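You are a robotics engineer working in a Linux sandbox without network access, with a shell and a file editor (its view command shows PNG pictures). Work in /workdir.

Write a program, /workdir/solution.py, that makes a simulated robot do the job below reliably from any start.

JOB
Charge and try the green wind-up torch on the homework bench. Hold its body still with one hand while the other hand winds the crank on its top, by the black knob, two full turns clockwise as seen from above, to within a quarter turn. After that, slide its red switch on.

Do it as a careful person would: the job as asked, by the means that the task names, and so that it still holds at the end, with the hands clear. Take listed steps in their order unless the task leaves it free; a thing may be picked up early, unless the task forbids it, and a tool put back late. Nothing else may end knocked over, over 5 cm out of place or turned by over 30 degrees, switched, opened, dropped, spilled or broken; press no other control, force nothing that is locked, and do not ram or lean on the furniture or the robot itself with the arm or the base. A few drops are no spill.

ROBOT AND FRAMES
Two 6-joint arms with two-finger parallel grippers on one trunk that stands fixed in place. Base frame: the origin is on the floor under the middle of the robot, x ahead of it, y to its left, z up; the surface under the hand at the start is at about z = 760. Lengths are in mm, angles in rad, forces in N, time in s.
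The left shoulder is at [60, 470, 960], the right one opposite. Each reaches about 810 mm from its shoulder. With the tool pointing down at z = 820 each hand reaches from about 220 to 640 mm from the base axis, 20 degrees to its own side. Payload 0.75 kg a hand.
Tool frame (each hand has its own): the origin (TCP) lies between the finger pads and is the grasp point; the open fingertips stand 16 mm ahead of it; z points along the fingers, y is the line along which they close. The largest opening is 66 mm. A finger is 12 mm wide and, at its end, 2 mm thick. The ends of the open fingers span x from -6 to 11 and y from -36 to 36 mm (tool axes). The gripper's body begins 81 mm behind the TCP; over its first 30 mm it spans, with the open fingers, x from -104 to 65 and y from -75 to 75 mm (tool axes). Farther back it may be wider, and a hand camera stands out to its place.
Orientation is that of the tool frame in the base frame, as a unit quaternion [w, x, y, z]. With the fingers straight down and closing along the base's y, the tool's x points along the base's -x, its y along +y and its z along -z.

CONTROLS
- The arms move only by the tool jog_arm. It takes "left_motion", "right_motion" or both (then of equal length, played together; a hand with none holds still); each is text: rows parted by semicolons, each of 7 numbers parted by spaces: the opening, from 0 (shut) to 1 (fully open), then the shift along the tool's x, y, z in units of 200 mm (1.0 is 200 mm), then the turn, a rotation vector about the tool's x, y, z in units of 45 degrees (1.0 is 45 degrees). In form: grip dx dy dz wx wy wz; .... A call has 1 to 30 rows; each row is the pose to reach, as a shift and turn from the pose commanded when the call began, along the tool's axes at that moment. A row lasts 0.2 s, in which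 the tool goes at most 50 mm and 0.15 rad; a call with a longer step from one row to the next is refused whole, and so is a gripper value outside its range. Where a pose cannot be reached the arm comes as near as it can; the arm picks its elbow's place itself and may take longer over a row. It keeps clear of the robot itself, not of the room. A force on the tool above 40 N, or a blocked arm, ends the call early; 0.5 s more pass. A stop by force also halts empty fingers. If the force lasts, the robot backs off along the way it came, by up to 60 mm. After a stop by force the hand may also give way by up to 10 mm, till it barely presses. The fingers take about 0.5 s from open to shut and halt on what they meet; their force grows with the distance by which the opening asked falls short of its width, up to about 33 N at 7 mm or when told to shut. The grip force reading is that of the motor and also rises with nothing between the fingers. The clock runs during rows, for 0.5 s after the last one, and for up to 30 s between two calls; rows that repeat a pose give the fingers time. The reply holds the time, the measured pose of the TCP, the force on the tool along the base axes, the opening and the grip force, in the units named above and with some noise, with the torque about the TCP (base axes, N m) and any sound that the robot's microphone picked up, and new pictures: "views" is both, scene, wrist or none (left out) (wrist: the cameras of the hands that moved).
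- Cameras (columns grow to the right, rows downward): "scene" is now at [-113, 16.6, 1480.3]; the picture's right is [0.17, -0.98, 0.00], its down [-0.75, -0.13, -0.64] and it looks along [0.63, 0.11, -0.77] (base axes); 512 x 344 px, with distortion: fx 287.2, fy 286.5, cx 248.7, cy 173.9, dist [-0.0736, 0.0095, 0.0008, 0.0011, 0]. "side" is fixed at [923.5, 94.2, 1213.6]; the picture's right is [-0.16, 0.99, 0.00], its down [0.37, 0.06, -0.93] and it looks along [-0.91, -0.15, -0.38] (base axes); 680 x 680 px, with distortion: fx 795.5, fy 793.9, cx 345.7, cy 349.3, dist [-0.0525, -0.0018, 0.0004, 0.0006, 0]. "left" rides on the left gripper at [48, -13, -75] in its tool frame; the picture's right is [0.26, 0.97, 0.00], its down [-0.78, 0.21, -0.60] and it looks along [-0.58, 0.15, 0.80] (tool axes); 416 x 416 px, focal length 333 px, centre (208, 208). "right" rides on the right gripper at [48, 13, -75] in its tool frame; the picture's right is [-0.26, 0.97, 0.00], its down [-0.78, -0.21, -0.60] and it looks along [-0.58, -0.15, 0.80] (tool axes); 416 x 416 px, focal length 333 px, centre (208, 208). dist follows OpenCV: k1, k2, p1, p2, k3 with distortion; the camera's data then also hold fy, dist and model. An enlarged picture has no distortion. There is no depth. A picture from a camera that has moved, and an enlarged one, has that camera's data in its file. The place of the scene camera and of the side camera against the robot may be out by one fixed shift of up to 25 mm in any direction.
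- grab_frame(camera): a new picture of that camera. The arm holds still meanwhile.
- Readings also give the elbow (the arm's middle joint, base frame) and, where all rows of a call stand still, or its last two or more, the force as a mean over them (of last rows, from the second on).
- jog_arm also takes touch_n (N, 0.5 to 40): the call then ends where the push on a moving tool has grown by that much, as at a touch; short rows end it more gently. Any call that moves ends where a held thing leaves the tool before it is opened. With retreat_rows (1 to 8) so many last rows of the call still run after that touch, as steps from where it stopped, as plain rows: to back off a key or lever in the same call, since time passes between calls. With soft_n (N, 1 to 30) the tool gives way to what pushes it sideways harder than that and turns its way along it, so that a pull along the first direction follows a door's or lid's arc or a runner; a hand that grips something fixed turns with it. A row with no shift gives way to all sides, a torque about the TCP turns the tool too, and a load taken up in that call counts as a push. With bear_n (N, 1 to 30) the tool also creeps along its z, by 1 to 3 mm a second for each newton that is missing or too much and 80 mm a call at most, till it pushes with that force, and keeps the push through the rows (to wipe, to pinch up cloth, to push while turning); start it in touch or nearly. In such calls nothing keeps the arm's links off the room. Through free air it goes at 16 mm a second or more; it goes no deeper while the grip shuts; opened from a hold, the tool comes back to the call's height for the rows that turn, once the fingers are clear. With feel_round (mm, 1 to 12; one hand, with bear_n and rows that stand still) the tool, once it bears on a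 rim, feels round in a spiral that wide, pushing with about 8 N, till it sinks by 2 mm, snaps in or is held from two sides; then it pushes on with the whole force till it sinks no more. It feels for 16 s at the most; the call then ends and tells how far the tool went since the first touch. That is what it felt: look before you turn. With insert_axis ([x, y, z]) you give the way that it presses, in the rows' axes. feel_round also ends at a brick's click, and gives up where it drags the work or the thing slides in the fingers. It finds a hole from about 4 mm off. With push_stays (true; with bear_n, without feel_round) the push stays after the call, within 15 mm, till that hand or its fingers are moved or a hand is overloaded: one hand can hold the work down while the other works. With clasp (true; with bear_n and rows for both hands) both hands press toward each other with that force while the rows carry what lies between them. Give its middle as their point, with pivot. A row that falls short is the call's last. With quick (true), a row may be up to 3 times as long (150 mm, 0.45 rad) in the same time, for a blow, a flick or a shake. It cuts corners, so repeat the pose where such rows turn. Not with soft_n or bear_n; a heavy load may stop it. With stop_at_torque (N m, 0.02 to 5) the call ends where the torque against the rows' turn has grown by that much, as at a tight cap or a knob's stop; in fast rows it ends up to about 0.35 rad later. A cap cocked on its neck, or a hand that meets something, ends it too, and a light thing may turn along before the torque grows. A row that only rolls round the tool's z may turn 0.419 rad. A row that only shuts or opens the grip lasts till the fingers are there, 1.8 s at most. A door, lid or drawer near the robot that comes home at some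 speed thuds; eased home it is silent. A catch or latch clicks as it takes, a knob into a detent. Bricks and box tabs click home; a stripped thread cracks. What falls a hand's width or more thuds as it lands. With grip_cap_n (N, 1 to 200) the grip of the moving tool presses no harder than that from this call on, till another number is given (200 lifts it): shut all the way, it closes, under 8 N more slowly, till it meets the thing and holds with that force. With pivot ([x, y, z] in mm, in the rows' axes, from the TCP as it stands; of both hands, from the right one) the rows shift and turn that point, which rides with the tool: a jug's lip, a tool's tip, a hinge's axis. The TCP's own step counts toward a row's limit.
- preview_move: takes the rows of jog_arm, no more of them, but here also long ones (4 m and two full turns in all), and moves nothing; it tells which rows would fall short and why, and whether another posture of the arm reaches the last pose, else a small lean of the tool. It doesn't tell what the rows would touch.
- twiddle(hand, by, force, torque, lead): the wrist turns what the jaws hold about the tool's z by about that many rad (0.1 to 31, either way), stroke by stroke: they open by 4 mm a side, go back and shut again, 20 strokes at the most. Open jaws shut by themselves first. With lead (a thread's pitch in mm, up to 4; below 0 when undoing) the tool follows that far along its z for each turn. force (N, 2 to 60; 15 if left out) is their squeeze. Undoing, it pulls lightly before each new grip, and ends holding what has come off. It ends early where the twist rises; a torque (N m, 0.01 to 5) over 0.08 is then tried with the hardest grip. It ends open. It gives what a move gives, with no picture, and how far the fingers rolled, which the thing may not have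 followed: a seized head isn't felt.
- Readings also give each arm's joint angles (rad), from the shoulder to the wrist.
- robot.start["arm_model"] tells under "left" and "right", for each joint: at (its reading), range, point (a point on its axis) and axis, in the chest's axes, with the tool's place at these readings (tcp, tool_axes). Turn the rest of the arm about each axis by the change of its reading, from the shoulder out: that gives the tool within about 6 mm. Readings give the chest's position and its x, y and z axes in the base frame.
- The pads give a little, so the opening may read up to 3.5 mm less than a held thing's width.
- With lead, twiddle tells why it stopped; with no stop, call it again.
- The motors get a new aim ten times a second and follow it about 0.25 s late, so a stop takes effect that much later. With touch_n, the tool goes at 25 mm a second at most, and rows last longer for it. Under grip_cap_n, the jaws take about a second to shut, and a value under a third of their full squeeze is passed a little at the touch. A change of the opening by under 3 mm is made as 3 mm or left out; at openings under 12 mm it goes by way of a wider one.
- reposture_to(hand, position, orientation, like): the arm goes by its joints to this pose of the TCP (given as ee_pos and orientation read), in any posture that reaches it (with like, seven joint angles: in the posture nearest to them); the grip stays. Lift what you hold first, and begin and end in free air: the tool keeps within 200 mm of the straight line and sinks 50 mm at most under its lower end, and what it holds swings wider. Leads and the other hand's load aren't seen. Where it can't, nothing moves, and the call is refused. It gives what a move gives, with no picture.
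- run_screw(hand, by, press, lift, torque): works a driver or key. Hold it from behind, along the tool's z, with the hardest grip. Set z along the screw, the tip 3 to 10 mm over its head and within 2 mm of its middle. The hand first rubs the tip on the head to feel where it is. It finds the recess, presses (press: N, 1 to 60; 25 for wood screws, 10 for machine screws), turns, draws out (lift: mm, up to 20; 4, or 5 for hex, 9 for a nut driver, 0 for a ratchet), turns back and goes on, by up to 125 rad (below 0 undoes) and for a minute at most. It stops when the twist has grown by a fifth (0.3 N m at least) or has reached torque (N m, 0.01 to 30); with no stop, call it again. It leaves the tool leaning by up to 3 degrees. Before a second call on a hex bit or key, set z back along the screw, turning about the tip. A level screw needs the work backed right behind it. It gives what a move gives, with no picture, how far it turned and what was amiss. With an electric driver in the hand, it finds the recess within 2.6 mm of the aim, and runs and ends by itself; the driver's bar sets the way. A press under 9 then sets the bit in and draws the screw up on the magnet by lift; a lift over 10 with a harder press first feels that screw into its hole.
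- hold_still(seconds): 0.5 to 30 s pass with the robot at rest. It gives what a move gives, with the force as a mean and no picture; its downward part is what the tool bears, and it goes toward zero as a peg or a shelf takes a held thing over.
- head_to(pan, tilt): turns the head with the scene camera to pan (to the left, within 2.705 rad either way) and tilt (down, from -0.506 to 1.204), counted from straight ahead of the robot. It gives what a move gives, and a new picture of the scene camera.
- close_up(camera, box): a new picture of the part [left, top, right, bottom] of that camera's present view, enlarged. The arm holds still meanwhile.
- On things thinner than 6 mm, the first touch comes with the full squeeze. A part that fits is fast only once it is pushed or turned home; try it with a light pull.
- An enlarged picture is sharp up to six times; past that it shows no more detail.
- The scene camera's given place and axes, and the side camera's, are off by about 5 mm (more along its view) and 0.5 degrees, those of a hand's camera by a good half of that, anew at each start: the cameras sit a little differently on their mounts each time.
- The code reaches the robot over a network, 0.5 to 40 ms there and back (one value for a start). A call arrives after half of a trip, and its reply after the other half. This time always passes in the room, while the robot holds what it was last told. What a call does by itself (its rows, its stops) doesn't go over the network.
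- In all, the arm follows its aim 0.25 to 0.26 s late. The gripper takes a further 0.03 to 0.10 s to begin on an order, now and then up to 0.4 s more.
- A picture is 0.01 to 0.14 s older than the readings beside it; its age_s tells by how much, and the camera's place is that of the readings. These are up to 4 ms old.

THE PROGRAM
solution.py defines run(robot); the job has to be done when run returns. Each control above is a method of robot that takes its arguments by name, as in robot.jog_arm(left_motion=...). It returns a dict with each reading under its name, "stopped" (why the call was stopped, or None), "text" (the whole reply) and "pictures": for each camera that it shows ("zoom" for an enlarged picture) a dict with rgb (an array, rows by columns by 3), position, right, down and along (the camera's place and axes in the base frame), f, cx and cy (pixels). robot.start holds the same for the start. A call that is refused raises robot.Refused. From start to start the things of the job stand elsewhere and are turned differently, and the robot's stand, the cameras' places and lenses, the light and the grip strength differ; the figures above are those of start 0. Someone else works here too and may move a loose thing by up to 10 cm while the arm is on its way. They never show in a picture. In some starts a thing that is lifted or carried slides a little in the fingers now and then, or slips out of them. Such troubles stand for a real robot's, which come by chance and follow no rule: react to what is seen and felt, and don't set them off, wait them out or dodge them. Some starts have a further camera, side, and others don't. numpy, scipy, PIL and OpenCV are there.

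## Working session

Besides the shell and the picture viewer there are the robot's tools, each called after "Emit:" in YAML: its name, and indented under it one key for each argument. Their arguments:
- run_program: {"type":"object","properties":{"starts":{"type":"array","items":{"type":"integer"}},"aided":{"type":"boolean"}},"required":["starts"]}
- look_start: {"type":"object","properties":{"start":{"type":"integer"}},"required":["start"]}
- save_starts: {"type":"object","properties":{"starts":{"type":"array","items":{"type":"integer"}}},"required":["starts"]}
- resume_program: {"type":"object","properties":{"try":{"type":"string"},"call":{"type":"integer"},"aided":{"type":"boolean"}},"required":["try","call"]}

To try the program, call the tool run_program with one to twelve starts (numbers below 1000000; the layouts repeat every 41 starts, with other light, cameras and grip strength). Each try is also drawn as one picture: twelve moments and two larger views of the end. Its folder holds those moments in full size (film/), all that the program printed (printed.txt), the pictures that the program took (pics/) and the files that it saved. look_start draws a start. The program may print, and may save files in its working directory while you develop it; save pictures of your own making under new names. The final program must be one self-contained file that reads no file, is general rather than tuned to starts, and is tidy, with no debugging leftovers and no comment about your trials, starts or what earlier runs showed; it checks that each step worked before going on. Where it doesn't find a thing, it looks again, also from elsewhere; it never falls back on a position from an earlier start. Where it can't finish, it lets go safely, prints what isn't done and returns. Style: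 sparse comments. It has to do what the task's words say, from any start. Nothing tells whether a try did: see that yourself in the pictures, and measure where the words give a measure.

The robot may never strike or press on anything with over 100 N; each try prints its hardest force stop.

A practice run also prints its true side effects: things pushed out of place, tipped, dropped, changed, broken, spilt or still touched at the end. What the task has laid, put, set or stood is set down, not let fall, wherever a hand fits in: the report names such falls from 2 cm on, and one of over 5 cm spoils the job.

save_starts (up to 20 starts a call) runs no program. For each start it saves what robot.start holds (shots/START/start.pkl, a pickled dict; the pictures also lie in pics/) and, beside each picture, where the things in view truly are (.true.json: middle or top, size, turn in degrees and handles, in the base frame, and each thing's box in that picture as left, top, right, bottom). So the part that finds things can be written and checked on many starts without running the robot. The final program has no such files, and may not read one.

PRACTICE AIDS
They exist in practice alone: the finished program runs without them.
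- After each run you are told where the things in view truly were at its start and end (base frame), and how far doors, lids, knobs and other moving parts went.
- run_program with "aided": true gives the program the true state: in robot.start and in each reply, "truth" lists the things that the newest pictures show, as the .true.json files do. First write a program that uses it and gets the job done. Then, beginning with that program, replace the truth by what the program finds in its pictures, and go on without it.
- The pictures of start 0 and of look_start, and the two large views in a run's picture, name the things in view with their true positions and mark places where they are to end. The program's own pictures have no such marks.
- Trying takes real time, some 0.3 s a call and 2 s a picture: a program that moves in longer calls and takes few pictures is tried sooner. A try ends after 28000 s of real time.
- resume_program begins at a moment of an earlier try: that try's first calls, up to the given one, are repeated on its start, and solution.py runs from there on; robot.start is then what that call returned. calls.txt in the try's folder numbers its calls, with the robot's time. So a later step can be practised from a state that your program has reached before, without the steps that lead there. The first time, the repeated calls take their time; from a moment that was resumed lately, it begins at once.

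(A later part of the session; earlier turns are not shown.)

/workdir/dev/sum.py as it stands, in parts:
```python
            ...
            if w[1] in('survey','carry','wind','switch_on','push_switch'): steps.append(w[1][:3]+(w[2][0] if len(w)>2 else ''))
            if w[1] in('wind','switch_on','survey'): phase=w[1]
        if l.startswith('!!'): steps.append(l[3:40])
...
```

Emit:
run_program:
  starts: [85,88,90,93,94,95,96,97,99,100,101,102]
  aided: true

```text
start 85: the program ran to its end; ended at 371 s after 273 calls; force stops 0; side effects: none; picture: runs/045_start85/film.png
truly, at the start (base frame, mm): wind-up torch middle [393.0, -39.0, 782.0], turned 149.0 degrees; torch crank middle [372.0, 0.0, 823.0], turned to 0.0 degrees (shut 0.0, open 360.0); wind-up torch switch middle [433.0, -58.0, 811.0], slid to 0.0 (shut 0.0, open 14.0); reading award middle [330.0, -250.0, 760.0], its own corners [[260.0, -358.0, 760.0], [408.0, -352.0, 760.0], [400.0, -142.0, 760.0], [252.0, -148.0, 760.0]], 100% lying open; rubber stamp middle [515.0, -90.0, 794.0], turned -85.0 degrees; sums worksheet middle [580.0, 250.0, 760.0], its own corners [[475.0, 324.0, 760.0], [475.0, 176.0, 760.0], [685.0, 176.0, 760.0], [685.0, 324.0, 760.0]], 100% lying open; reading log pad middle [570.0, -245.0, 764.0], turned -92.0 degrees; red ink pad middle [600.0, -105.0, 766.0], turned -90.0 degrees; big pink eraser middle [515.0, -385.0, 769.0], turned -82.0 degrees
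truly, at the end (base frame, mm): wind-up torch middle [417.0, 67.0, 782.0], turned 86.0 degrees; torch crank middle [442.0, 102.0, 823.0], turned to 724.8 degrees (shut 0.0, open 360.0); wind-up torch switch middle [419.0, 38.0, 811.0], slid to 14.0 (shut 0.0, open 14.0); reading award middle [330.0, -250.0, 760.0], its own corners [[260.0, -358.0, 760.0], [408.0, -352.0, 760.0], [400.0, -142.0, 760.0], [252.0, -148.0, 760.0]], 100% lying open; battery tester key middle [505.0, 423.0, 779.0], slid to -0.0 (shut 0.0, open 2.0); hundreds rod bottom bead middle [495.0, -505.0, 781.0], slid to -0.0 (shut 0.0, open 23.0); big pink eraser middle [515.0, -385.0, 769.0], turned -82.0 degrees; battery tester middle [525.0, 455.0, 775.0], turned -90.0 degrees; hundreds rod third bead middle [520.0, -505.0, 781.0], slid to -0.0 (shut 0.0, open 23.0); tens rod bottom bead middle [495.0, -555.0, 781.0], slid to -0.0 (shut 0.0, open 23.0); hundreds rod second bead middle [544.0, -505.0, 781.0], slid to -0.0 (shut 0.0, open 23.0); tens rod third bead middle [520.0, -555.0, 781.0], slid to -0.0 (shut 0.0, open 23.0); ones rod bottom bead middle [495.0, -605.0, 781.0], slid to -0.0 (shut 0.0, open 23.0); hundreds rod top bead middle [569.0, -505.0, 781.0], slid to -0.0 (shut 0.0, open 23.0); tens rod second bead middle [544.0, -555.0, 781.0], slid to -0.0 (shut 0.0, open 23.0); ones rod third bead middle [520.0, -605.0, 781.0], slid to -0.0 (shut 0.0, open 23.0)
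truly, parts that move: torch crank turns from 0 (shut) to 360 (open) degrees: 0 at the start, 0 to 724.9 on the way, 724.8 at the end; wind-up torch switch slides from 0 (shut) to 14 (open) mm: 0 at the start, 0 to 14 on the way, 14 at the end; hundreds rod bottom bead slides from 0 (shut) to 23 (open) mm: -0 at the start, -0 to -0 on the way, -0 at the end; hundreds rod third bead slides from 0 (shut) to 23 (open) mm: -0 at the start, -0 to -0 on the way, -0 at the end; tens rod bottom bead slides from 0 (shut) to 23 (open) mm: -0 at the start, -0 to -0 on the way, -0 at the end; hundreds rod second bead slides from 0 (shut) to 23 (open) mm: -0 at the start, -0 to -0 on the way, -0 at the end; tens rod third bead slides from 0 (shut) to 23 (open) mm: -0 at the start, -0 to -0 on the way, -0 at the end; hundreds rod top bead slides from 0 (shut) to 23 (open) mm: -0 at the start, -0 to -0 on the way, -0 at the end
18 !! NOSIGHT

start 88: the program ran to its end; ended at 325 s after 245 calls; force stops 0; side effects: none; picture: runs/045_start88/film.png
truly, at the start (base frame, mm): wind-up torch middle [454.0, -70.0, 782.0], turned -49.0 degrees; torch crank middle [462.0, -114.0, 823.0], turned to 0.0 degrees (shut 0.0, open 360.0); wind-up torch switch middle [423.0, -39.0, 811.0], slid to 0.0 (shut 0.0, open 14.0); reading award middle [430.0, -350.0, 760.0], its own corners [[360.0, -458.0, 760.0], [508.0, -452.0, 760.0], [500.0, -242.0, 760.0], [352.0, -248.0, 760.0]], 100% lying open; rubber stamp middle [615.0, -190.0, 794.0], turned -85.0 degrees; reading log pad middle [670.0, -345.0, 764.0], turned -92.0 degrees; red ink pad middle [700.0, -205.0, 766.0], turned -90.0 degrees; bench right drawer middle [523.0, -354.0, 647.0], slid to 0.0 (shut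 0.0, open 328.0)
truly, at the end (base frame, mm): wind-up torch middle [440.0, -37.0, 782.0], turned -80.0 degrees; torch crank middle [424.0, -74.0, 823.0], turned to 732.9 degrees (shut 0.0, open 360.0); wind-up torch switch middle [431.0, -9.0, 811.0], slid to 14.0 (shut 0.0, open 14.0); reading award middle [430.0, -350.0, 760.0], its own corners [[360.0, -458.0, 760.0], [508.0, -452.0, 760.0], [500.0, -242.0, 760.0], [352.0, -248.0, 760.0]], 100% lying open; battery tester key middle [605.0, 323.0, 779.0], slid to -0.0 (shut 0.0, open 2.0); calculator plus key middle [608.0, 478.0, 776.0], slid to -0.0 (shut 0.0, open 2.0); calculator equals key middle [607.0, 504.0, 776.0], slid to -0.0 (shut 0.0, open 2.0); battery tester middle [625.0, 355.0, 775.0], turned -90.0 degrees
truly, parts that move: torch crank turns from 0 (shut) to 360 (open) degrees: 0 at the start, -1.3 to 732.9 on the way, 732.9 at the end; wind-up torch switch slides from 0 (shut) to 14 (open) mm: 0 at the start, 0 to 14 on the way, 14 at the end; bench right drawer slides from 0 (shut) to 328 (open) mm: 0 at the start, 0 to 0 on the way, 0 at the end; battery tester key slides from 0 (shut) to 2 (open) mm: -0 at the start, -0 to -0 on the way, -0 at the end; calculator plus key slides from 0 (shut) to 2 (open) mm: -0 at the start, -0 to -0 on the way, -0 at the end; bench left drawer slides from 0 (shut) to 328 (open) mm: 0 at the start, 0 to 0 on the way, 0 at the end; label maker power key slides from 0 (shut) to 2 (open) mm: -0 at the start, -0 to -0 on the way, -0 at the end; label maker delete key slides from 0 (shut) to 2 (open) mm: -0 at the start, -0 to -0 on the way, -0 at the end

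start 90: the program ran to its end; ended at 412 s after 339 calls; force stops 0; side effects: none; picture: runs/045_start90/film.png
truly, at the start (base frame, mm): wind-up torch middle [537.0, -41.0, 782.0], turned -118.0 degrees; torch crank middle [498.0, -65.0, 823.0], turned to 0.0 degrees (shut 0.0, open 360.0); wind-up torch switch middle [554.0, -1.0, 811.0], slid to 0.0 (shut 0.0, open 14.0); reading award middle [430.0, -350.0, 760.0], its own corners [[360.0, -458.0, 760.0], [508.0, -452.0, 760.0], [500.0, -242.0, 760.0], [352.0, -248.0, 760.0]], 100% lying open; rubber stamp middle [615.0, -190.0, 794.0], turned -85.0 degrees; battery tester key middle [605.0, 323.0, 779.0], slid to -0.0 (shut 0.0, open 2.0)
truly, at the end (base frame, mm): wind-up torch middle [422.0, -34.0, 782.0], turned -91.0 degrees; torch crank middle [401.0, -63.0, 823.0], turned to 744.3 degrees (shut 0.0, open 360.0); wind-up torch switch middle [418.0, -5.0, 811.0], slid to 14.0 (shut 0.0, open 14.0); reading award middle [430.0, -350.0, 760.0], its own corners [[360.0, -458.0, 760.0], [508.0, -452.0, 760.0], [500.0, -242.0, 760.0], [352.0, -248.0, 760.0]], 100% lying open
truly, parts that move: torch crank turns from 0 (shut) to 360 (open) degrees: 0 at the start, 0 to 744.4 on the way, 744.3 at the end; wind-up torch switch slides from 0 (shut) to 14 (open) mm: 0 at the start, 0 to 14 on the way, 14 at the end; battery tester key slides from 0 (shut) to 2 (open) mm: -0 at the start, -0 to -0 on the way, -0 at the end; bench right drawer slides from 0 (shut) to 328 (open) mm: 0 at the start, 0 to 0 on the way, 0 at the end; label maker power key slides from 0 (shut) to 2 (open) mm: -0 at the start, -0 to -0 on the way, -0 at the end; label maker delete key slides from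 0 (shut) to 2 (open) mm: -0 at the start, -0 to -0 on the way, -0 at the end; label maker s key slides from 0 (shut) to 2 (open) mm: -0 at the start, -0 to -0 on the way, -0 at the end; label maker t key slides from 0 (shut) to 2 (open) mm: -0 at the start, -0 to -0 on the way, -0 at the end

start 93: the program ran to its end; ended at 368 s after 295 calls; force stops 0; side effects: none; picture: runs/045_start93/film.png
truly, at the start (base frame, mm): wind-up torch middle [427.0, -112.0, 782.0], turned 0.0 degrees; torch crank middle [466.0, -135.0, 823.0], turned to 0.0 degrees (shut 0.0, open 360.0); wind-up torch switch middle [384.0, -116.0, 811.0], slid to 0.0 (shut 0.0, open 14.0); reading award middle [430.0, -400.0, 760.0], its own corners [[360.0, -508.0, 760.0], [508.0, -502.0, 760.0], [500.0, -293.0, 760.0], [352.0, -298.0, 760.0]], 100% lying open; rubber stamp middle [615.0, -240.0, 794.0], turned -85.0 degrees
truly, at the end (base frame, mm): wind-up torch middle [439.0, -51.0, 782.0], turned 86.0 degrees; torch crank middle [465.0, -18.0, 823.0], turned to 729.6 degrees (shut 0.0, open 360.0); wind-up torch switch middle [441.0, -81.0, 811.0], slid to 14.0 (shut 0.0, open 14.0); reading award middle [430.0, -400.0, 760.0], its own corners [[360.0, -508.0, 760.0], [508.0, -502.0, 760.0], [500.0, -293.0, 760.0], [352.0, -298.0, 760.0]], 100% lying open; rubber stamp middle [615.0, -240.0, 794.0], turned -85.0 degrees
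truly, parts that move: torch crank turns from 0 (shut) to 360 (open) degrees: 0 at the start, -0.3 to 729.6 on the way, 729.6 at the end; wind-up torch switch slides from 0 (shut) to 14 (open) mm: 0 at the start, 0 to 14 on the way, 14 at the end; battery tester key slides from 0 (shut) to 2 (open) mm: -0 at the start, -0 to -0 on the way, -0 at the end; bench right drawer slides from 0 (shut) to 328 (open) mm: 0 at the start, 0 to 0 on the way, 0 at the end; bench left drawer slides from 0 (shut) to 328 (open) mm: 0 at the start, 0 to 0 on the way, 0 at the end; calculator plus key slides from 0 (shut) to 2 (open) mm: -0 at the start, -0 to -0 on the way, -0 at the end; calculator equals key slides from 0 (shut) to 2 (open) mm: -0 at the start, -0 to -0 on the way, -0 at the end

start 94: the program ran to its end; ended at 349 s after 285 calls; force stops 0; side effects: none; picture: runs/045_start94/film.png
truly, at the start (base frame, mm): wind-up torch middle [350.0, 23.0, 782.0], turned 91.0 degrees; torch crank middle [372.0, 62.0, 823.0], turned to 0.0 degrees (shut 0.0, open 360.0); wind-up torch switch middle [355.0, -21.0, 811.0], slid to 0.0 (shut 0.0, open 14.0); battery tester key middle [505.0, 223.0, 779.0], slid to -0.0 (shut 0.0, open 2.0); battery tester middle [525.0, 255.0, 775.0], turned -90.0 degrees; calculator plus key middle [508.0, 378.0, 776.0], slid to -0.0 (shut 0.0, open 2.0); rubber stamp middle [515.0, -290.0, 794.0], turned -85.0 degrees; calculator equals key middle [507.0, 404.0, 776.0], slid to -0.0 (shut 0.0, open 2.0); sums worksheet middle [580.0, 50.0, 760.0], its own corners [[475.0, 124.0, 760.0], [475.0, -24.0, 760.0], [685.0, -24.0, 760.0], [685.0, 124.0, 760.0]], 100% lying open; calculator minus key middle [534.0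, 379.0, 776.0], slid to -0.0 (shut 0.0, open 2.0)
truly, at the end (base frame, mm): wind-up torch middle [351.0, 22.0, 782.0], turned 90.0 degrees; torch crank middle [373.0, 56.0, 823.0], turned to 732.3 degrees (shut 0.0, open 360.0); wind-up torch switch middle [355.0, -7.0, 811.0], slid to 14.0 (shut 0.0, open 14.0); reading award middle [330.0, -450.0, 760.0], its own corners [[260.0, -558.0, 760.0], [408.0, -552.0, 760.0], [400.0, -342.0, 760.0], [252.0, -348.0, 760.0]], 100% lying open; calculator plus key middle [508.0, 378.0, 776.0], slid to -0.0 (shut 0.0, open 2.0); calculator equals key middle [507.0, 404.0, 776.0], slid to -0.0 (shut 0.0, open 2.0); calculator zero key middle [505.0, 430.0, 776.0], slid to -0.0 (shut 0.0, open 2.0); calculator clear key middle [504.0, 456.0, 776.0], slid to -0.0 (shut 0.0, open 2.0); rubber stamp middle [515.0, -290.0, 794.0], turned -85.0 degrees; calculator minus key middle [534.0, 379.0, 776.0], slid to -0.0 (shut 0.0, open 2.0); calculator three key middle [533.0, 405.0, 776.0], slid to -0.0 (shut 0.0, open 2.0); calculator two key middle [531.0, 431.0, 776.0], slid to -0.0 (shut 0.0, open 2.0); calculator one key middle [530.0, 457.0, 776.0], slid to -0.0 (shut 0.0, open 2.0); battery tester key middle [505.0, 223.0, 779.0], slid to -0.0 (shut 0.0, open 2.0); calculator times key middle [560.0, 381.0, 776.0], slid to -0.0 (shut 0.0, open 2.0); calculator six key middle [559.0, 407.0, 776.0], slid to -0.0 (shut 0.0, open 2.0)
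truly, parts that move: torch crank turns from 0 (shut) to 360 (open) degrees: 0 at the start, 0 to 732.3 on the way, 732.3 at the end; wind-up torch switch slides from 0 (shut) to 14 (open) mm: 0 at the start, 0 to 14 on the way, 14 at the end; battery tester key slides from 0 (shut) to 2 (open) mm: -0 at the start, -0 to -0 on the way, -0 at the end; calculator plus key slides from 0 (shut) to 2 (open) mm: -0 at the start, -0 to -0 on the way, -0 at the end; calculator equals key slides from 0 (shut) to 2 (open) mm: -0 at the start, -0 to -0 on the way, -0 at the end; calculator minus key slides from 0 (shut) to 2 (open) mm: -0 at the start, -0 to -0 on the way, -0 at the end; calculator zero key slides from 0 (shut) to 2 (open) mm: -0 at the start, -0 to -0 on the way, -0 at the end; calculator clear key slides from 0 (shut) to 2 (open) mm: -0 at the start, -0 to -0 on the way, -0 at the end

start 95: the program ran to its end; ended at 354 s after 288 calls; force stops 0; side effects: none; picture: runs/045_start95/film.png
truly, at the start (base frame, mm): wind-up torch middle [372.0, 129.0, 782.0], turned 159.0 degrees; torch crank middle [344.0, 164.0, 823.0], turned to 0.0 degrees (shut 0.0, open 360.0); wind-up torch switch middle [414.0, 117.0, 811.0], slid to 0.0 (shut 0.0, open 14.0); battery tester key middle [555.0, 323.0, 779.0], slid to -0.0 (shut 0.0, open 2.0); battery tester middle [575.0, 355.0, 775.0], turned -90.0 degrees; calculator plus key middle [558.0, 478.0, 776.0], slid to -0.0 (shut 0.0, open 2.0); calculator equals key middle [557.0, 504.0, 776.0], slid to -0.0 (shut 0.0, open 2.0); calculator minus key middle [584.0, 479.0, 776.0], slid to -0.0 (shut 0.0, open 2.0); rubber stamp middle [565.0, -190.0, 794.0], turned -85.0 degrees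; calculator zero key middle [556.0, 530.0, 776.0], slid to -0.0 (shut 0.0, open 2.0); calculator three key middle [583.0, 505.0, 776.0], slid to -0.0 (shut 0.0, open 2.0); calculator clear key middle [554.0, 556.0, 776.0], slid to -0.0 (shut 0.0, open 2.0); calculator times key middle [610.0, 481.0, 776.0], slid to -0.0 (shut 0.0, open 2.0); calculator two key middle [581.0, 531.0, 776.0], slid to -0.0 (shut 0.0, open 2.0); calculator six key middle [609.0, 507.0, 776.0], slid to -0.0 (shut 0.0, open 2.0); reading award middle [380.0, -350.0, 760.0], its own corners [[310.0, -458.0, 760.0], [458.0, -452.0, 760.0], [450.0, -243.0, 760.0], [302.0, -248.0, 760.0]], 100% lying open
truly, at the end (base frame, mm): wind-up torch middle [375.0, 40.0, 782.0], turned -91.0 degrees; torch crank middle [352.0, 6.0, 823.0], turned to 731.2 degrees (shut 0.0, open 360.0); wind-up torch switch middle [371.0, 69.0, 811.0], slid to 14.0 (shut 0.0, open 14.0); reading award middle [380.0, -350.0, 760.0], its own corners [[310.0, -458.0, 760.0], [458.0, -452.0, 760.0], [450.0, -243.0, 760.0], [302.0, -248.0, 760.0]], 100% lying open; battery tester key middle [555.0, 323.0, 779.0], slid to -0.0 (shut 0.0, open 2.0); battery tester middle [575.0, 355.0, 775.0], turned -90.0 degrees; calculator equals key middle [557.0, 504.0, 776.0], slid to -0.0 (shut 0.0, open 2.0); big pink eraser middle [565.0, -485.0, 769.0], turned -82.0 degrees; calculator zero key middle [556.0, 530.0, 776.0], slid to -0.0 (shut 0.0, open 2.0); calculator minus key middle [584.0, 479.0, 776.0], slid to -0.0 (shut 0.0, open 2.0); calculator clear key middle [554.0, 556.0, 776.0], slid to -0.0 (shut 0.0, open 2.0); calculator two key middle [581.0, 531.0, 776.0], slid to -0.0 (shut 0.0, open 2.0); hundreds rod bottom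 bead middle [545.0, -605.0, 781.0], slid to -0.0 (shut 0.0, open 23.0); rubber stamp middle [565.0, -190.0, 794.0], turned -85.0 degrees; calculator times key middle [610.0, 481.0, 776.0], slid to -0.0 (shut 0.0, open 2.0)
truly, parts that move: torch crank turns from 0 (shut) to 360 (open) degrees: 0 at the start, -1.5 to 731.2 on the way, 731.2 at the end; wind-up torch switch slides from 0 (shut) to 14 (open) mm: 0 at the start, 0 to 14 on the way, 14 at the end; battery tester key slides from 0 (shut) to 2 (open) mm: -0 at the start, -0 to -0 on the way, -0 at the end; calculator plus key slides from 0 (shut) to 2 (open) mm: -0 at the start, -0 to -0 on the way, -0 at the end; calculator equals key slides from 0 (shut) to 2 (open) mm: -0 at the start, -0 to -0 on the way, -0 at the end; calculator minus key slides from 0 (shut) to 2 (open) mm: -0 at the start, -0 to -0 on the way, -0 at the end; calculator zero key slides from 0 (shut) to 2 (open) mm: -0 at the start, -0 to -0 on the way, -0 at the end; calculator three key slides from 0 (shut) to 2 (open) mm: -0 at the start, -0 to -0 on the way, -0 at the end
17 !! NOSIGHT

start 96: the program ran to its end; ended at 366 s after 302 calls; force stops 0; side effects: none; picture: runs/045_start96/film.png
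truly, at the start (base frame, mm): wind-up torch middle [383.0, -64.0, 782.0], turned 146.0 degrees; torch crank middle [364.0, -23.0, 823.0], turned to 0.0 degrees (shut 0.0, open 360.0); wind-up torch switch middle [421.0, -85.0, 811.0], slid to 0.0 (shut 0.0, open 14.0); rubber stamp middle [515.0, -190.0, 794.0], turned -85.0 degrees; reading award middle [330.0, -350.0, 760.0], its own corners [[260.0, -458.0, 760.0], [408.0, -452.0, 760.0], [400.0, -242.0, 760.0], [252.0, -248.0, 760.0]], 100% lying open; red ink pad middle [600.0, -205.0, 766.0], turned -90.0 degrees; battery tester key middle [505.0, 323.0, 779.0], slid to -0.0 (shut 0.0, open 2.0); reading log pad middle [570.0, -345.0, 764.0], turned -92.0 degrees; sums worksheet middle [580.0, 150.0, 760.0], its own corners [[475.0, 224.0, 760.0], [475.0, 76.0, 760.0], [685.0, 76.0, 760.0], [685.0, 224.0, 760.0]], 100% lying open
truly, at the end (base frame, mm): wind-up torch middle [359.0, -49.0, 782.0], turned 88.0 degrees; torch crank middle [383.0, -13.0, 823.0], turned to 725.2 degrees (shut 0.0, open 360.0); wind-up torch switch middle [362.0, -78.0, 811.0], slid to 14.0 (shut 0.0, open 14.0); reading award middle [330.0, -350.0, 760.0], its own corners [[260.0, -458.0, 760.0], [408.0, -452.0, 760.0], [400.0, -242.0, 760.0], [252.0, -248.0, 760.0]], 100% lying open; battery tester key middle [505.0, 323.0, 779.0], slid to -0.0 (shut 0.0, open 2.0); calculator plus key middle [508.0, 478.0, 776.0], slid to -0.0 (shut 0.0, open 2.0); battery tester middle [525.0, 355.0, 775.0], turned -90.0 degrees; calculator equals key middle [507.0, 504.0, 776.0], slid to -0.0 (shut 0.0, open 2.0); big pink eraser middle [515.0, -485.0, 769.0], turned -82.0 degrees; calculator zero key middle [505.0, 530.0, 776.0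], slid to -0.0 (shut 0.0, open 2.0); calculator minus key middle [534.0, 479.0, 776.0], slid to -0.0 (shut 0.0, open 2.0); calculator three key middle [533.0, 505.0, 776.0], slid to -0.0 (shut 0.0, open 2.0); calculator clear key middle [504.0, 556.0, 776.0], slid to -0.0 (shut 0.0, open 2.0); calculator two key middle [531.0, 531.0, 776.0], slid to -0.0 (shut 0.0, open 2.0); calculator times key middle [560.0, 481.0, 776.0], slid to -0.0 (shut 0.0, open 2.0); rubber stamp middle [515.0, -190.0, 794.0], turned -85.0 degrees
truly, parts that move: torch crank turns from 0 (shut) to 360 (open) degrees: 0 at the start, 0 to 725.4 on the way, 725.2 at the end; wind-up torch switch slides from 0 (shut) to 14 (open) mm: 0 at the start, 0 to 14 on the way, 14 at the end; battery tester key slides from 0 (shut) to 2 (open) mm: -0 at the start, -0 to -0 on the way, -0 at the end; calculator plus key slides from 0 (shut) to 2 (open) mm: -0 at the start, -0 to -0 on the way, -0 at the end; calculator equals key slides from 0 (shut) to 2 (open) mm: -0 at the start, -0 to -0 on the way, -0 at the end; calculator zero key slides from 0 (shut) to 2 (open) mm: -0 at the start, -0 to -0 on the way, -0 at the end; calculator minus key slides from 0 (shut) to 2 (open) mm: -0 at the start, -0 to -0 on the way, -0 at the end; calculator three key slides from 0 (shut) to 2 (open) mm: -0 at the start, -0 to -0 on the way, -0 at the end

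start 97: the program ran to its end; ended at 318 s after 251 calls; force stops 0; side effects: none; picture: runs/045_start97/film.png
truly, at the start (base frame, mm): wind-up torch middle [490.0, 69.0, 782.0], turned -109.0 degrees; torch crank middle [455.0, 40.0, 823.0], turned to 0.0 degrees (shut 0.0, open 360.0); wind-up torch switch middle [500.0, 112.0, 811.0], slid to 0.0 (shut 0.0, open 14.0); reading award middle [430.0, -300.0, 760.0], its own corners [[360.0, -408.0, 760.0], [508.0, -402.0, 760.0], [500.0, -192.0, 760.0], [352.0, -198.0, 760.0]], 100% lying open; rubber stamp middle [615.0, -140.0, 794.0], turned -85.0 degrees
truly, at the end (base frame, mm): wind-up torch middle [413.0, -10.0, 782.0], turned -87.0 degrees; torch crank middle [392.0, -45.0, 823.0], turned to 730.1 degrees (shut 0.0, open 360.0); wind-up torch switch middle [408.0, 19.0, 811.0], slid to 14.0 (shut 0.0, open 14.0); reading award middle [430.0, -300.0, 760.0], its own corners [[360.0, -408.0, 760.0], [508.0, -402.0, 760.0], [500.0, -192.0, 760.0], [352.0, -198.0, 760.0]], 100% lying open; battery tester middle [625.0, 405.0, 775.0], turned -90.0 degrees; big pink eraser middle [615.0, -435.0, 769.0], turned -82.0 degrees
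truly, parts that move: torch crank turns from 0 (shut) to 360 (open) degrees: 0 at the start, -3.4 to 730.1 on the way, 730.1 at the end; wind-up torch switch slides from 0 (shut) to 14 (open) mm: 0 at the start, 0 to 14 on the way, 14 at the end; battery tester key slides from 0 (shut) to 2 (open) mm: -0 at the start, -0 to -0 on the way, -0 at the end; bench left drawer slides from 0 (shut) to 328 (open) mm: 0 at the start, 0 to 0 on the way, 0 at the end; label maker power key slides from 0 (shut) to 2 (open) mm: -0 at the start, -0 to -0 on the way, -0 at the end; bench right drawer slides from 0 (shut) to 328 (open) mm: 0 at the start, 0 to 0 on the way, 0 at the end; hundreds rod bottom bead slides from 0 (shut) to 23 (open) mm: -0 at the start, -0 to -0 on the way, -0 at the end

start 99: the program ran to its end; ended at 326 s after 257 calls; force stops 0; side effects: none; picture: runs/045_start99/film.png
truly, at the start (base frame, mm): wind-up torch middle [455.0, -44.0, 782.0], turned 31.0 degrees; torch crank middle [500.0, -44.0, 823.0], turned to 0.0 degrees (shut 0.0, open 360.0); wind-up torch switch middle [420.0, -70.0, 811.0], slid to 0.0 (shut 0.0, open 14.0); reading award middle [430.0, -400.0, 760.0], its own corners [[360.0, -508.0, 760.0], [508.0, -502.0, 760.0], [500.0, -292.0, 760.0], [352.0, -298.0, 760.0]], 100% lying open; rubber stamp middle [615.0, -240.0, 794.0], turned -85.0 degrees; battery tester key middle [605.0, 273.0, 779.0], slid to -0.0 (shut 0.0, open 2.0); red ink pad middle [700.0, -255.0, 766.0], turned -90.0 degrees; battery tester middle [625.0, 305.0, 775.0], turned -90.0 degrees; sums worksheet middle [680.0, 100.0, 760.0], its own corners [[575.0, 174.0, 760.0], [575.0, 26.0, 760.0], [785.0, 26.0, 760.0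], [785.0, 174.0, 760.0]], 100% lying open
truly, at the end (base frame, mm): wind-up torch middle [414.0, 1.0, 782.0], turned 90.0 degrees; torch crank middle [437.0, 36.0, 823.0], turned to 728.8 degrees (shut 0.0, open 360.0); wind-up torch switch middle [418.0, -29.0, 811.0], slid to 14.0 (shut 0.0, open 14.0); reading award middle [430.0, -400.0, 760.0], its own corners [[360.0, -508.0, 760.0], [508.0, -502.0, 760.0], [500.0, -292.0, 760.0], [352.0, -298.0, 760.0]], 100% lying open; calculator plus key middle [608.0, 428.0, 776.0], slid to -0.0 (shut 0.0, open 2.0); calculator equals key middle [607.0, 454.0, 776.0], slid to -0.0 (shut 0.0, open 2.0); battery tester key middle [605.0, 273.0, 779.0], slid to -0.0 (shut 0.0, open 2.0); rubber stamp middle [615.0, -240.0, 794.0], turned -85.0 degrees
truly, parts that move: torch crank turns from 0 (shut) to 360 (open) degrees: 0 at the start, -1.6 to 728.8 on the way, 728.8 at the end; wind-up torch switch slides from 0 (shut) to 14 (open) mm: 0 at the start, 0 to 14 on the way, 14 at the end; battery tester key slides from 0 (shut) to 2 (open) mm: -0 at the start, -0 to -0 on the way, -0 at the end; calculator plus key slides from 0 (shut) to 2 (open) mm: -0 at the start, -0 to -0 on the way, -0 at the end; calculator equals key slides from 0 (shut) to 2 (open) mm: -0 at the start, -0 to -0 on the way, -0 at the end; calculator zero key slides from 0 (shut) to 2 (open) mm: -0 at the start, -0 to -0 on the way, -0 at the end; bench right drawer slides from 0 (shut) to 328 (open) mm: 0 at the start, 0 to 0 on the way, 0 at the end; bench left drawer slides from 0 (shut) to 328 (open) mm: 0 at the start, 0 to 0 on the way, 0 at the end

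start 100: the program ran to its end; ended at 392 s after 301 calls; force stops 0; side effects: none; picture: runs/045_start100/film.png
truly, at the start (base frame, mm): wind-up torch middle [466.0, 100.0, 782.0], turned 150.0 degrees; torch crank middle [445.0, 139.0, 823.0], turned to 0.0 degrees (shut 0.0, open 360.0); wind-up torch switch middle [506.0, 81.0, 811.0], slid to 0.0 (shut 0.0, open 14.0); battery tester key middle [605.0, 373.0, 779.0], slid to -0.0 (shut 0.0, open 2.0); rubber stamp middle [615.0, -140.0, 794.0], turned -85.0 degrees; battery tester middle [625.0, 405.0, 775.0], turned -90.0 degrees; reading award middle [430.0, -300.0, 760.0], its own corners [[360.0, -408.0, 760.0], [508.0, -402.0, 760.0], [500.0, -193.0, 760.0], [352.0, -198.0, 760.0]], 100% lying open; sums worksheet middle [680.0, 200.0, 760.0], its own corners [[575.0, 274.0, 760.0], [575.0, 126.0, 760.0], [785.0, 126.0, 760.0], [785.0, 274.0, 760.0]], 100% lying open; calculator plus key middle [608.0, 528.0, 776.0], slid to -0.0 (shut 0.0, open 2.0); bench left drawer middle [523.0, 364.0, 647.0], slid to 0.0 (shut 0.0, open 328.0); calculator minus key middle [634.0, 529.0, 776.0], slid to -0.0 (shut 0.0, open 2.0); rechargeable battery middle [728.0, 374.0, 771.0], turned -90.0 degrees
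truly, at the end (base frame, mm): wind-up torch middle [462.0, 25.0, 782.0], turned 84.0 degrees; torch crank middle [488.0, 56.0, 823.0], turned to 733.3 degrees (shut 0.0, open 360.0); wind-up torch switch middle [463.0, -5.0, 811.0], slid to 14.0 (shut 0.0, open 14.0); reading award middle [430.0, -300.0, 760.0], its own corners [[360.0, -408.0, 760.0], [508.0, -402.0, 760.0], [500.0, -193.0, 760.0], [352.0, -198.0, 760.0]], 100% lying open
truly, parts that move: torch crank turns from 0 (shut) to 360 (open) degrees: 0 at the start, -0.9 to 733.3 on the way, 733.3 at the end; wind-up torch switch slides from 0 (shut) to 14 (open) mm: 0 at the start, 0 to 14 on the way, 14 at the end; battery tester key slides from 0 (shut) to 2 (open) mm: -0 at the start, -0 to -0 on the way, -0 at the end; calculator plus key slides from 0 (shut) to 2 (open) mm: -0 at the start, -0 to -0 on the way, -0 at the end; bench left drawer slides from 0 (shut) to 328 (open) mm: 0 at the start, 0 to 0 on the way, 0 at the end; calculator minus key slides from 0 (shut) to 2 (open) mm: -0 at the start, -0 to -0 on the way, -0 at the end; bench right drawer slides from 0 (shut) to 328 (open) mm: 0 at the start, 0 to 0 on the way, 0 at the end
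328 !! NOSIGHT

start 101: the program ran to its end; ended at 321 s after 263 calls; force stops 0; side effects: none; picture: runs/045_start101/film.png
truly, at the start (base frame, mm): wind-up torch middle [362.0, -27.0, 782.0], turned 117.0 degrees; torch crank middle [365.0, 18.0, 823.0], turned to 0.0 degrees (shut 0.0, open 360.0); wind-up torch switch middle [385.0, -63.0, 811.0], slid to 0.0 (shut 0.0, open 14.0); battery tester key middle [555.0, 323.0, 779.0], slid to -0.0 (shut 0.0, open 2.0); sums worksheet middle [630.0, 150.0, 760.0], its own corners [[525.0, 224.0, 760.0], [525.0, 76.0, 760.0], [735.0, 76.0, 760.0], [735.0, 224.0, 760.0]], 100% lying open; reading award middle [380.0, -350.0, 760.0], its own corners [[310.0, -458.0, 760.0], [458.0, -452.0, 760.0], [450.0, -242.0, 760.0], [302.0, -248.0, 760.0]], 100% lying open; rubber stamp middle [565.0, -190.0, 794.0], turned -85.0 degrees; battery tester middle [575.0, 355.0, 775.0], turned -90.0 degrees
truly, at the end (base frame, mm): wind-up torch middle [388.0, -14.0, 782.0], turned 90.0 degrees; torch crank middle [411.0, 20.0, 823.0], turned to 732.0 degrees (shut 0.0, open 360.0); wind-up torch switch middle [392.0, -43.0, 811.0], slid to 14.0 (shut 0.0, open 14.0); reading award middle [380.0, -350.0, 760.0], its own corners [[310.0, -458.0, 760.0], [458.0, -452.0, 760.0], [450.0, -242.0, 760.0], [302.0, -248.0, 760.0]], 100% lying open; battery tester key middle [555.0, 323.0, 779.0], slid to -0.0 (shut 0.0, open 2.0); calculator plus key middle [558.0, 478.0, 776.0], slid to -0.0 (shut 0.0, open 2.0); calculator equals key middle [557.0, 504.0, 776.0], slid to -0.0 (shut 0.0, open 2.0); battery tester middle [575.0, 355.0, 775.0], turned -90.0 degrees; big pink eraser middle [565.0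, -485.0, 769.0], turned -82.0 degrees; calculator zero key middle [555.0, 530.0, 776.0], slid to -0.0 (shut 0.0, open 2.0); calculator minus key middle [584.0, 479.0, 776.0], slid to -0.0 (shut 0.0, open 2.0); calculator clear key middle [554.0, 556.0, 776.0], slid to -0.0 (shut 0.0, open 2.0); calculator three key middle [583.0, 505.0, 776.0], slid to -0.0 (shut 0.0, open 2.0); calculator two key middle [581.0, 531.0, 776.0], slid to -0.0 (shut 0.0, open 2.0); calculator times key middle [610.0, 481.0, 776.0], slid to -0.0 (shut 0.0, open 2.0); hundreds rod bottom bead middle [545.0, -605.0, 781.0], slid to -0.0 (shut 0.0, open 23.0)
truly, parts that move: torch crank turns from 0 (shut) to 360 (open) degrees: 0 at the start, 0 to 732 on the way, 732 at the end; wind-up torch switch slides from 0 (shut) to 14 (open) mm: 0 at the start, 0 to 14 on the way, 14 at the end; battery tester key slides from 0 (shut) to 2 (open) mm: -0 at the start, -0 to -0 on the way, -0 at the end; calculator plus key slides from 0 (shut) to 2 (open) mm: -0 at the start, -0 to -0 on the way, -0 at the end; calculator equals key slides from 0 (shut) to 2 (open) mm: -0 at the start, -0 to -0 on the way, -0 at the end; calculator zero key slides from 0 (shut) to 2 (open) mm: -0 at the start, -0 to -0 on the way, -0 at the end; calculator minus key slides from 0 (shut) to 2 (open) mm: -0 at the start, -0 to -0 on the way, -0 at the end; calculator clear key slides from 0 (shut) to 2 (open) mm: -0 at the start, -0 to -0 on the way, -0 at the end

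start 102: the program ran to its end; ended at 323 s after 239 calls; force stops 1, the hardest at 40 N; side effects: none; picture: runs/045_start102/film.png
truly, at the start (base frame, mm): wind-up torch middle [425.0, -83.0, 782.0], turned -68.0 degrees; torch crank middle [418.0, -128.0, 823.0], turned to 0.0 degrees (shut 0.0, open 360.0); wind-up torch switch middle [405.0, -44.0, 811.0], slid to 0.0 (shut 0.0, open 14.0); reading award middle [430.0, -400.0, 760.0], its own corners [[360.0, -508.0, 760.0], [508.0, -502.0, 760.0], [500.0, -293.0, 760.0], [352.0, -298.0, 760.0]], 100% lying open; rubber stamp middle [615.0, -240.0, 794.0], turned -85.0 degrees
truly, at the end (base frame, mm): wind-up torch middle [450.0, -47.0, 782.0], turned -77.0 degrees; torch crank middle [435.0, -85.0, 823.0], turned to 731.4 degrees (shut 0.0, open 360.0); wind-up torch switch middle [439.0, -19.0, 811.0], slid to 14.0 (shut 0.0, open 14.0); reading award middle [430.0, -400.0, 760.0], its own corners [[360.0, -508.0, 760.0], [508.0, -502.0, 760.0], [500.0, -293.0, 760.0], [352.0, -298.0, 760.0]], 100% lying open; calculator plus key middle [608.0, 428.0, 776.0], slid to -0.0 (shut 0.0, open 2.0); calculator equals key middle [607.0, 454.0, 776.0], slid to -0.0 (shut 0.0, open 2.0); calculator zero key middle [606.0, 480.0, 776.0], slid to -0.0 (shut 0.0, open 2.0); battery tester key middle [605.0, 273.0, 779.0], slid to -0.0 (shut 0.0, open 2.0); calculator clear key middle [604.0, 506.0, 776.0], slid to -0.0 (shut 0.0, open 2.0)
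truly, parts that move: torch crank turns from 0 (shut) to 360 (open) degrees: 0 at the start, -0.1 to 731.4 on the way, 731.4 at the end; wind-up torch switch slides from 0 (shut) to 14 (open) mm: 0 at the start, 0 to 14 on the way, 14 at the end; calculator plus key slides from 0 (shut) to 2 (open) mm: -0 at the start, -0 to -0 on the way, -0 at the end; calculator equals key slides from 0 (shut) to 2 (open) mm: -0 at the start, -0 to -0 on the way, -0 at the end; battery tester key slides from 0 (shut) to 2 (open) mm: -0 at the start, -0 to -0 on the way, -0 at the end; calculator zero key slides from 0 (shut) to 2 (open) mm: -0 at the start, -0 to -0 on the way, -0 at the end; bench right drawer slides from 0 (shut) to 328 (open) mm: 0 at the start, 0 to 0 on the way, 0 at the end; label maker power key slides from 0 (shut) to 2 (open) mm: -0 at the start, -0 to -0 on the way, -0 at the end
```

```bash
cd /workdir && sed -i "s/if w\[1\] in('wind','switch_on','survey'): phase/if w[1] in('wind','switch_on','survey'): phase/" dev/sum.py && python3 dev/sum.py runs/045_*; grep -E 'LABOUR' runs/045_start90/log.txt | cut -c1-170
```

```text
045_start100 sur carl winl sur NOSIGHT sur carr swir pusr sur |  win d3 y1 z1 t0 swi d1 y0 z0 t0 | Fmax 37 stops 0 sunk 0.4 strokes 14 f 6 sw 3
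045_start101 sur carr winl sur swir pusr sur |  win d2 y1 z1 t0 swi d0 y0 z0 t0 | Fmax 30 stops 0 sunk 0.1 strokes 17 f 8 sw 6
045_start102 sur carr winr sur swil pusl sur |  win d2 y2 z1 t0 swi d1 y0 z0 t0 | Fmax 39 stops 2 sunk 0.0 strokes 14 f 7 sw 9
045_start85 sur NOSIGHT sur carl carl winl sur swir pusr sur |  win d3 y3 z1 t1 swi d1 y1 z0 t0 | Fmax 34 stops 0 sunk 0.2 strokes 14 f 7 sw 6
045_start88 sur carl winr sur swil pusl sur |  win d3 y1 z1 t0 swi d1 y0 z0 t0 | Fmax 35 stops 0 sunk 4.2 strokes 14 f 9 sw 6
045_start90 sur carr carr carr carr winr sur swil pusl sur |  win d3 y1 z1 t0 swi d0 y0 z0 t0 | Fmax 34 stops 1 sunk 34.2 strokes 18 f 7 sw 9
045_start93 sur carr winl sur swir pusr sur |  win d1 y2 z1 t1 swi d1 y0 z0 t0 | Fmax 40 stops 0 sunk 0.9 strokes 20 f 10 sw 6
045_start94 sur winl sur swir pusr sur |  win d2 y2 z1 t0 swi d1 y0 z0 t0 | Fmax 29 stops 0 sunk 0.0 strokes 21 f 10 sw 6
045_start95 sur NOSIGHT sur carl winr sur swil pusl sur |  win d2 y1 z1 t0 swi d0 y0 z0 t0 | Fmax 32 stops 0 sunk 0.0 strokes 18 f 6 sw 9
045_start96 sur carr winl sur swir pusr sur |  win d2 y1 z1 t0 swi d0 y0 z0 t0 | Fmax 34 stops 0 sunk 0.3 strokes 20 f 7 sw 3
045_start97 sur carl winr sur swil pusl sur |  win d4 y1 z1 t0 swi d0 y1 z0 t0 | Fmax 31 stops 0 sunk 0.0 strokes 16 f 4 sw 6
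045_start99 sur carr winl sur swir pusr sur |  win d2 y0 z1 t0 swi d1 y0 z0 t0 | Fmax 32 stops 0 sunk 27.9 strokes 16 f 6 sw 6
    LABOUR f=4.0 err [ 0.4 -0.2  0.8] torch [414.5 -30.8] -94.9 crank 13  T [423.0, -35.0, 782.0] yaw -89.0 tilt 0 crank 51.0 sw 0.1
    LABOUR f=4.1 err [ 0.2 -0.5 -0.5] torch [414.2 -30.6] -94.7 crank 52  T [423.0, -35.0, 782.0] yaw -89.0 tilt 0 crank 88.2 sw 0.1
    LABOUR f=4.4 err [-1.   0.4  1.1] torch [413.8 -30.1] -95.1 crank 89  T [423.0, -35.0, 782.0] yaw -90.0 tilt 0 crank 135.6 sw 0.1
    LABOUR f=4.5 err [-0.3  2.2  1.4] torch [413.1 -30.1] -95.2 crank 137  T [422.0, -35.0, 782.0] yaw -90.0 tilt 0 crank 182.4 sw 0.1
    LABOUR f=4.7 err [-0.5  2.6 -0. ] torch [412. -31.] -95.7 crank 184  T [421.0, -35.0, 783.0] yaw -91.0 tilt 0 crank 231.9 sw 0.1
    LABOUR f=5.6 err [-0.6  1.   1.6] torch [412.6 -30.9] -95.3 crank 234  T [421.0, -35.0, 783.0] yaw -90.0 tilt 0 crank 273.0 sw 0.1
    LABOUR f=5.9 err [-0.2  0.6  1.8] torch [412.6 -30.9] -95.4 crank 275  T [421.0, -35.0, 782.0] yaw -90.0 tilt 0 crank 314.3 sw 0.1
    LABOUR f=6.0 err [-0.2  0.9  2.1] torch [412.6 -31.1] -95.3 crank 315  T [421.0, -36.0, 782.0] yaw -90.0 tilt 0 crank 353.2 sw 0.1
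    LABOUR f=6.0 err [0.  1.4 2.7] torch [412.7 -30.9] -95.2 crank 354  T [421.0, -35.0, 782.0] yaw -90.0 tilt 0 crank 394.2 sw 0.1
    LABOUR f=5.7 err [-0.4  0.4  1.6] torch [413.4 -30.7] -95.0 crank 395  T [422.0, -35.0, 783.0] yaw -90.0 tilt 0 crank 434.3 sw 0.1
    LABOUR f=5.5 err [-0.4  0.1  1.3] torch [413.3 -30.6] -95.0 crank 435  T [422.0, -35.0, 783.0] yaw -90.0 tilt 0 crank 472.1 sw 0.1
    LABOUR f=5.5 err [ 1.3  1.9 -1. ] torch [412.9 -30.6] -95.3 crank 473  T [422.0, -35.0, 782.0] yaw -90.0 tilt 0 crank 522.0 sw 0.1
    LABOUR f=4.9 err [-0.3  2.4  1.7] torch [412.5 -31. ] -95.4 crank 523  T [421.0, -35.0, 783.0] yaw -90.0 tilt 0 crank 571.4 sw 0.1
    LABOUR f=5.4 err [0.5 0.4 0.2] torch [412.2 -30.9] -95.5 crank 572  T [421.0, -35.0, 783.0] yaw -91.0 tilt 0 crank 613.5 sw 0.1
    LABOUR f=5.5 err [0.3 0.2 1.7] torch [412.5 -30.6] -95.3 crank 615  T [421.0, -35.0, 782.0] yaw -90.0 tilt 0 crank 655.9 sw 0.1
    LABOUR f=5.6 err [1.1 1.4 0.8] torch [412.1 -30.6] -95.3 crank 657  T [420.0, -35.0, 782.0] yaw -91.0 tilt 0 crank 694.1 sw 0.1
    LABOUR f=6.2 err [1.4 0.9 1.2] torch [412.  -30.7] -95.2 crank 695  T [420.0, -36.0, 782.0] yaw -91.0 tilt 0 crank 732.5 sw 0.1
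    LABOUR f=6.6 err [-1.  -0.   3.2] torch [412.8 -30.5] -95.0 crank 733  T [421.0, -35.0, 782.0] yaw -90.0 tilt 0 crank 744.1 sw 0.1
    LABOUR f=0.0 err [-1.9  2.  -0.1] torch [420.7 -32.4] -91.1 travel -4.0  T [422.0, -34.0, 782.0] yaw -91.0 tilt 0 crank 744.4 sw 0.1
    LABOUR f=0.0 err [-2.4  1.4 -0.2] torch [420.7 -32.4] -91.1 travel -1.4  T [422.0, -34.0, 782.0] yaw -91.0 tilt 0 crank 744.4 sw 0.1
    LABOUR f=0.0 err [-3.9  3.2 -0.1] torch [420.7 -32.5] -91.1 travel -0.3  T [422.0, -34.0, 782.0] yaw -91.0 tilt 0 crank 744.4 sw 0.1
    LABOUR f=3.0 err [-4.9  3.7 -0.1] torch [420.7 -32.5] -91.1 travel -0.2  T [422.0, -34.0, 782.0] yaw -91.0 tilt 0 crank 744.4 sw 0.2
    LABOUR f=6.0 err [-2.2  4.4  0.3] torch [420.6 -32.6] -91.0 travel 2.6  T [422.0, -34.0, 782.0] yaw -91.0 tilt 0 crank 744.4 sw 2.9
    LABOUR f=6.0 err [-3.3  4.5 -0.2] torch [420.6 -32.6] -91.0 travel 4.3  T [422.0, -34.0, 782.0] yaw -91.0 tilt 0 crank 744.4 sw 4.6
    LABOUR f=9.0 err [-0.6  4.5  1.9] torch [420.5 -32.5] -91.0 travel 8.7  T [422.0, -34.0, 782.0] yaw -91.0 tilt 0 crank 744.4 sw 9.3
    LABOUR f=9.0 err [-0.   4.8  1.7] torch [420.5 -32.5] -90.9 travel 13.7  T [422.0, -34.0, 782.0] yaw -91.0 tilt 0 crank 744.4 sw 14.0
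    LABOUR f=9.0 err [-5.2  5.1 -0.5] torch [420.5 -32.5] -90.9 travel 13.5  T [422.0, -34.0, 782.0] yaw -91.0 tilt 0 crank 744.4 sw 14.0
```

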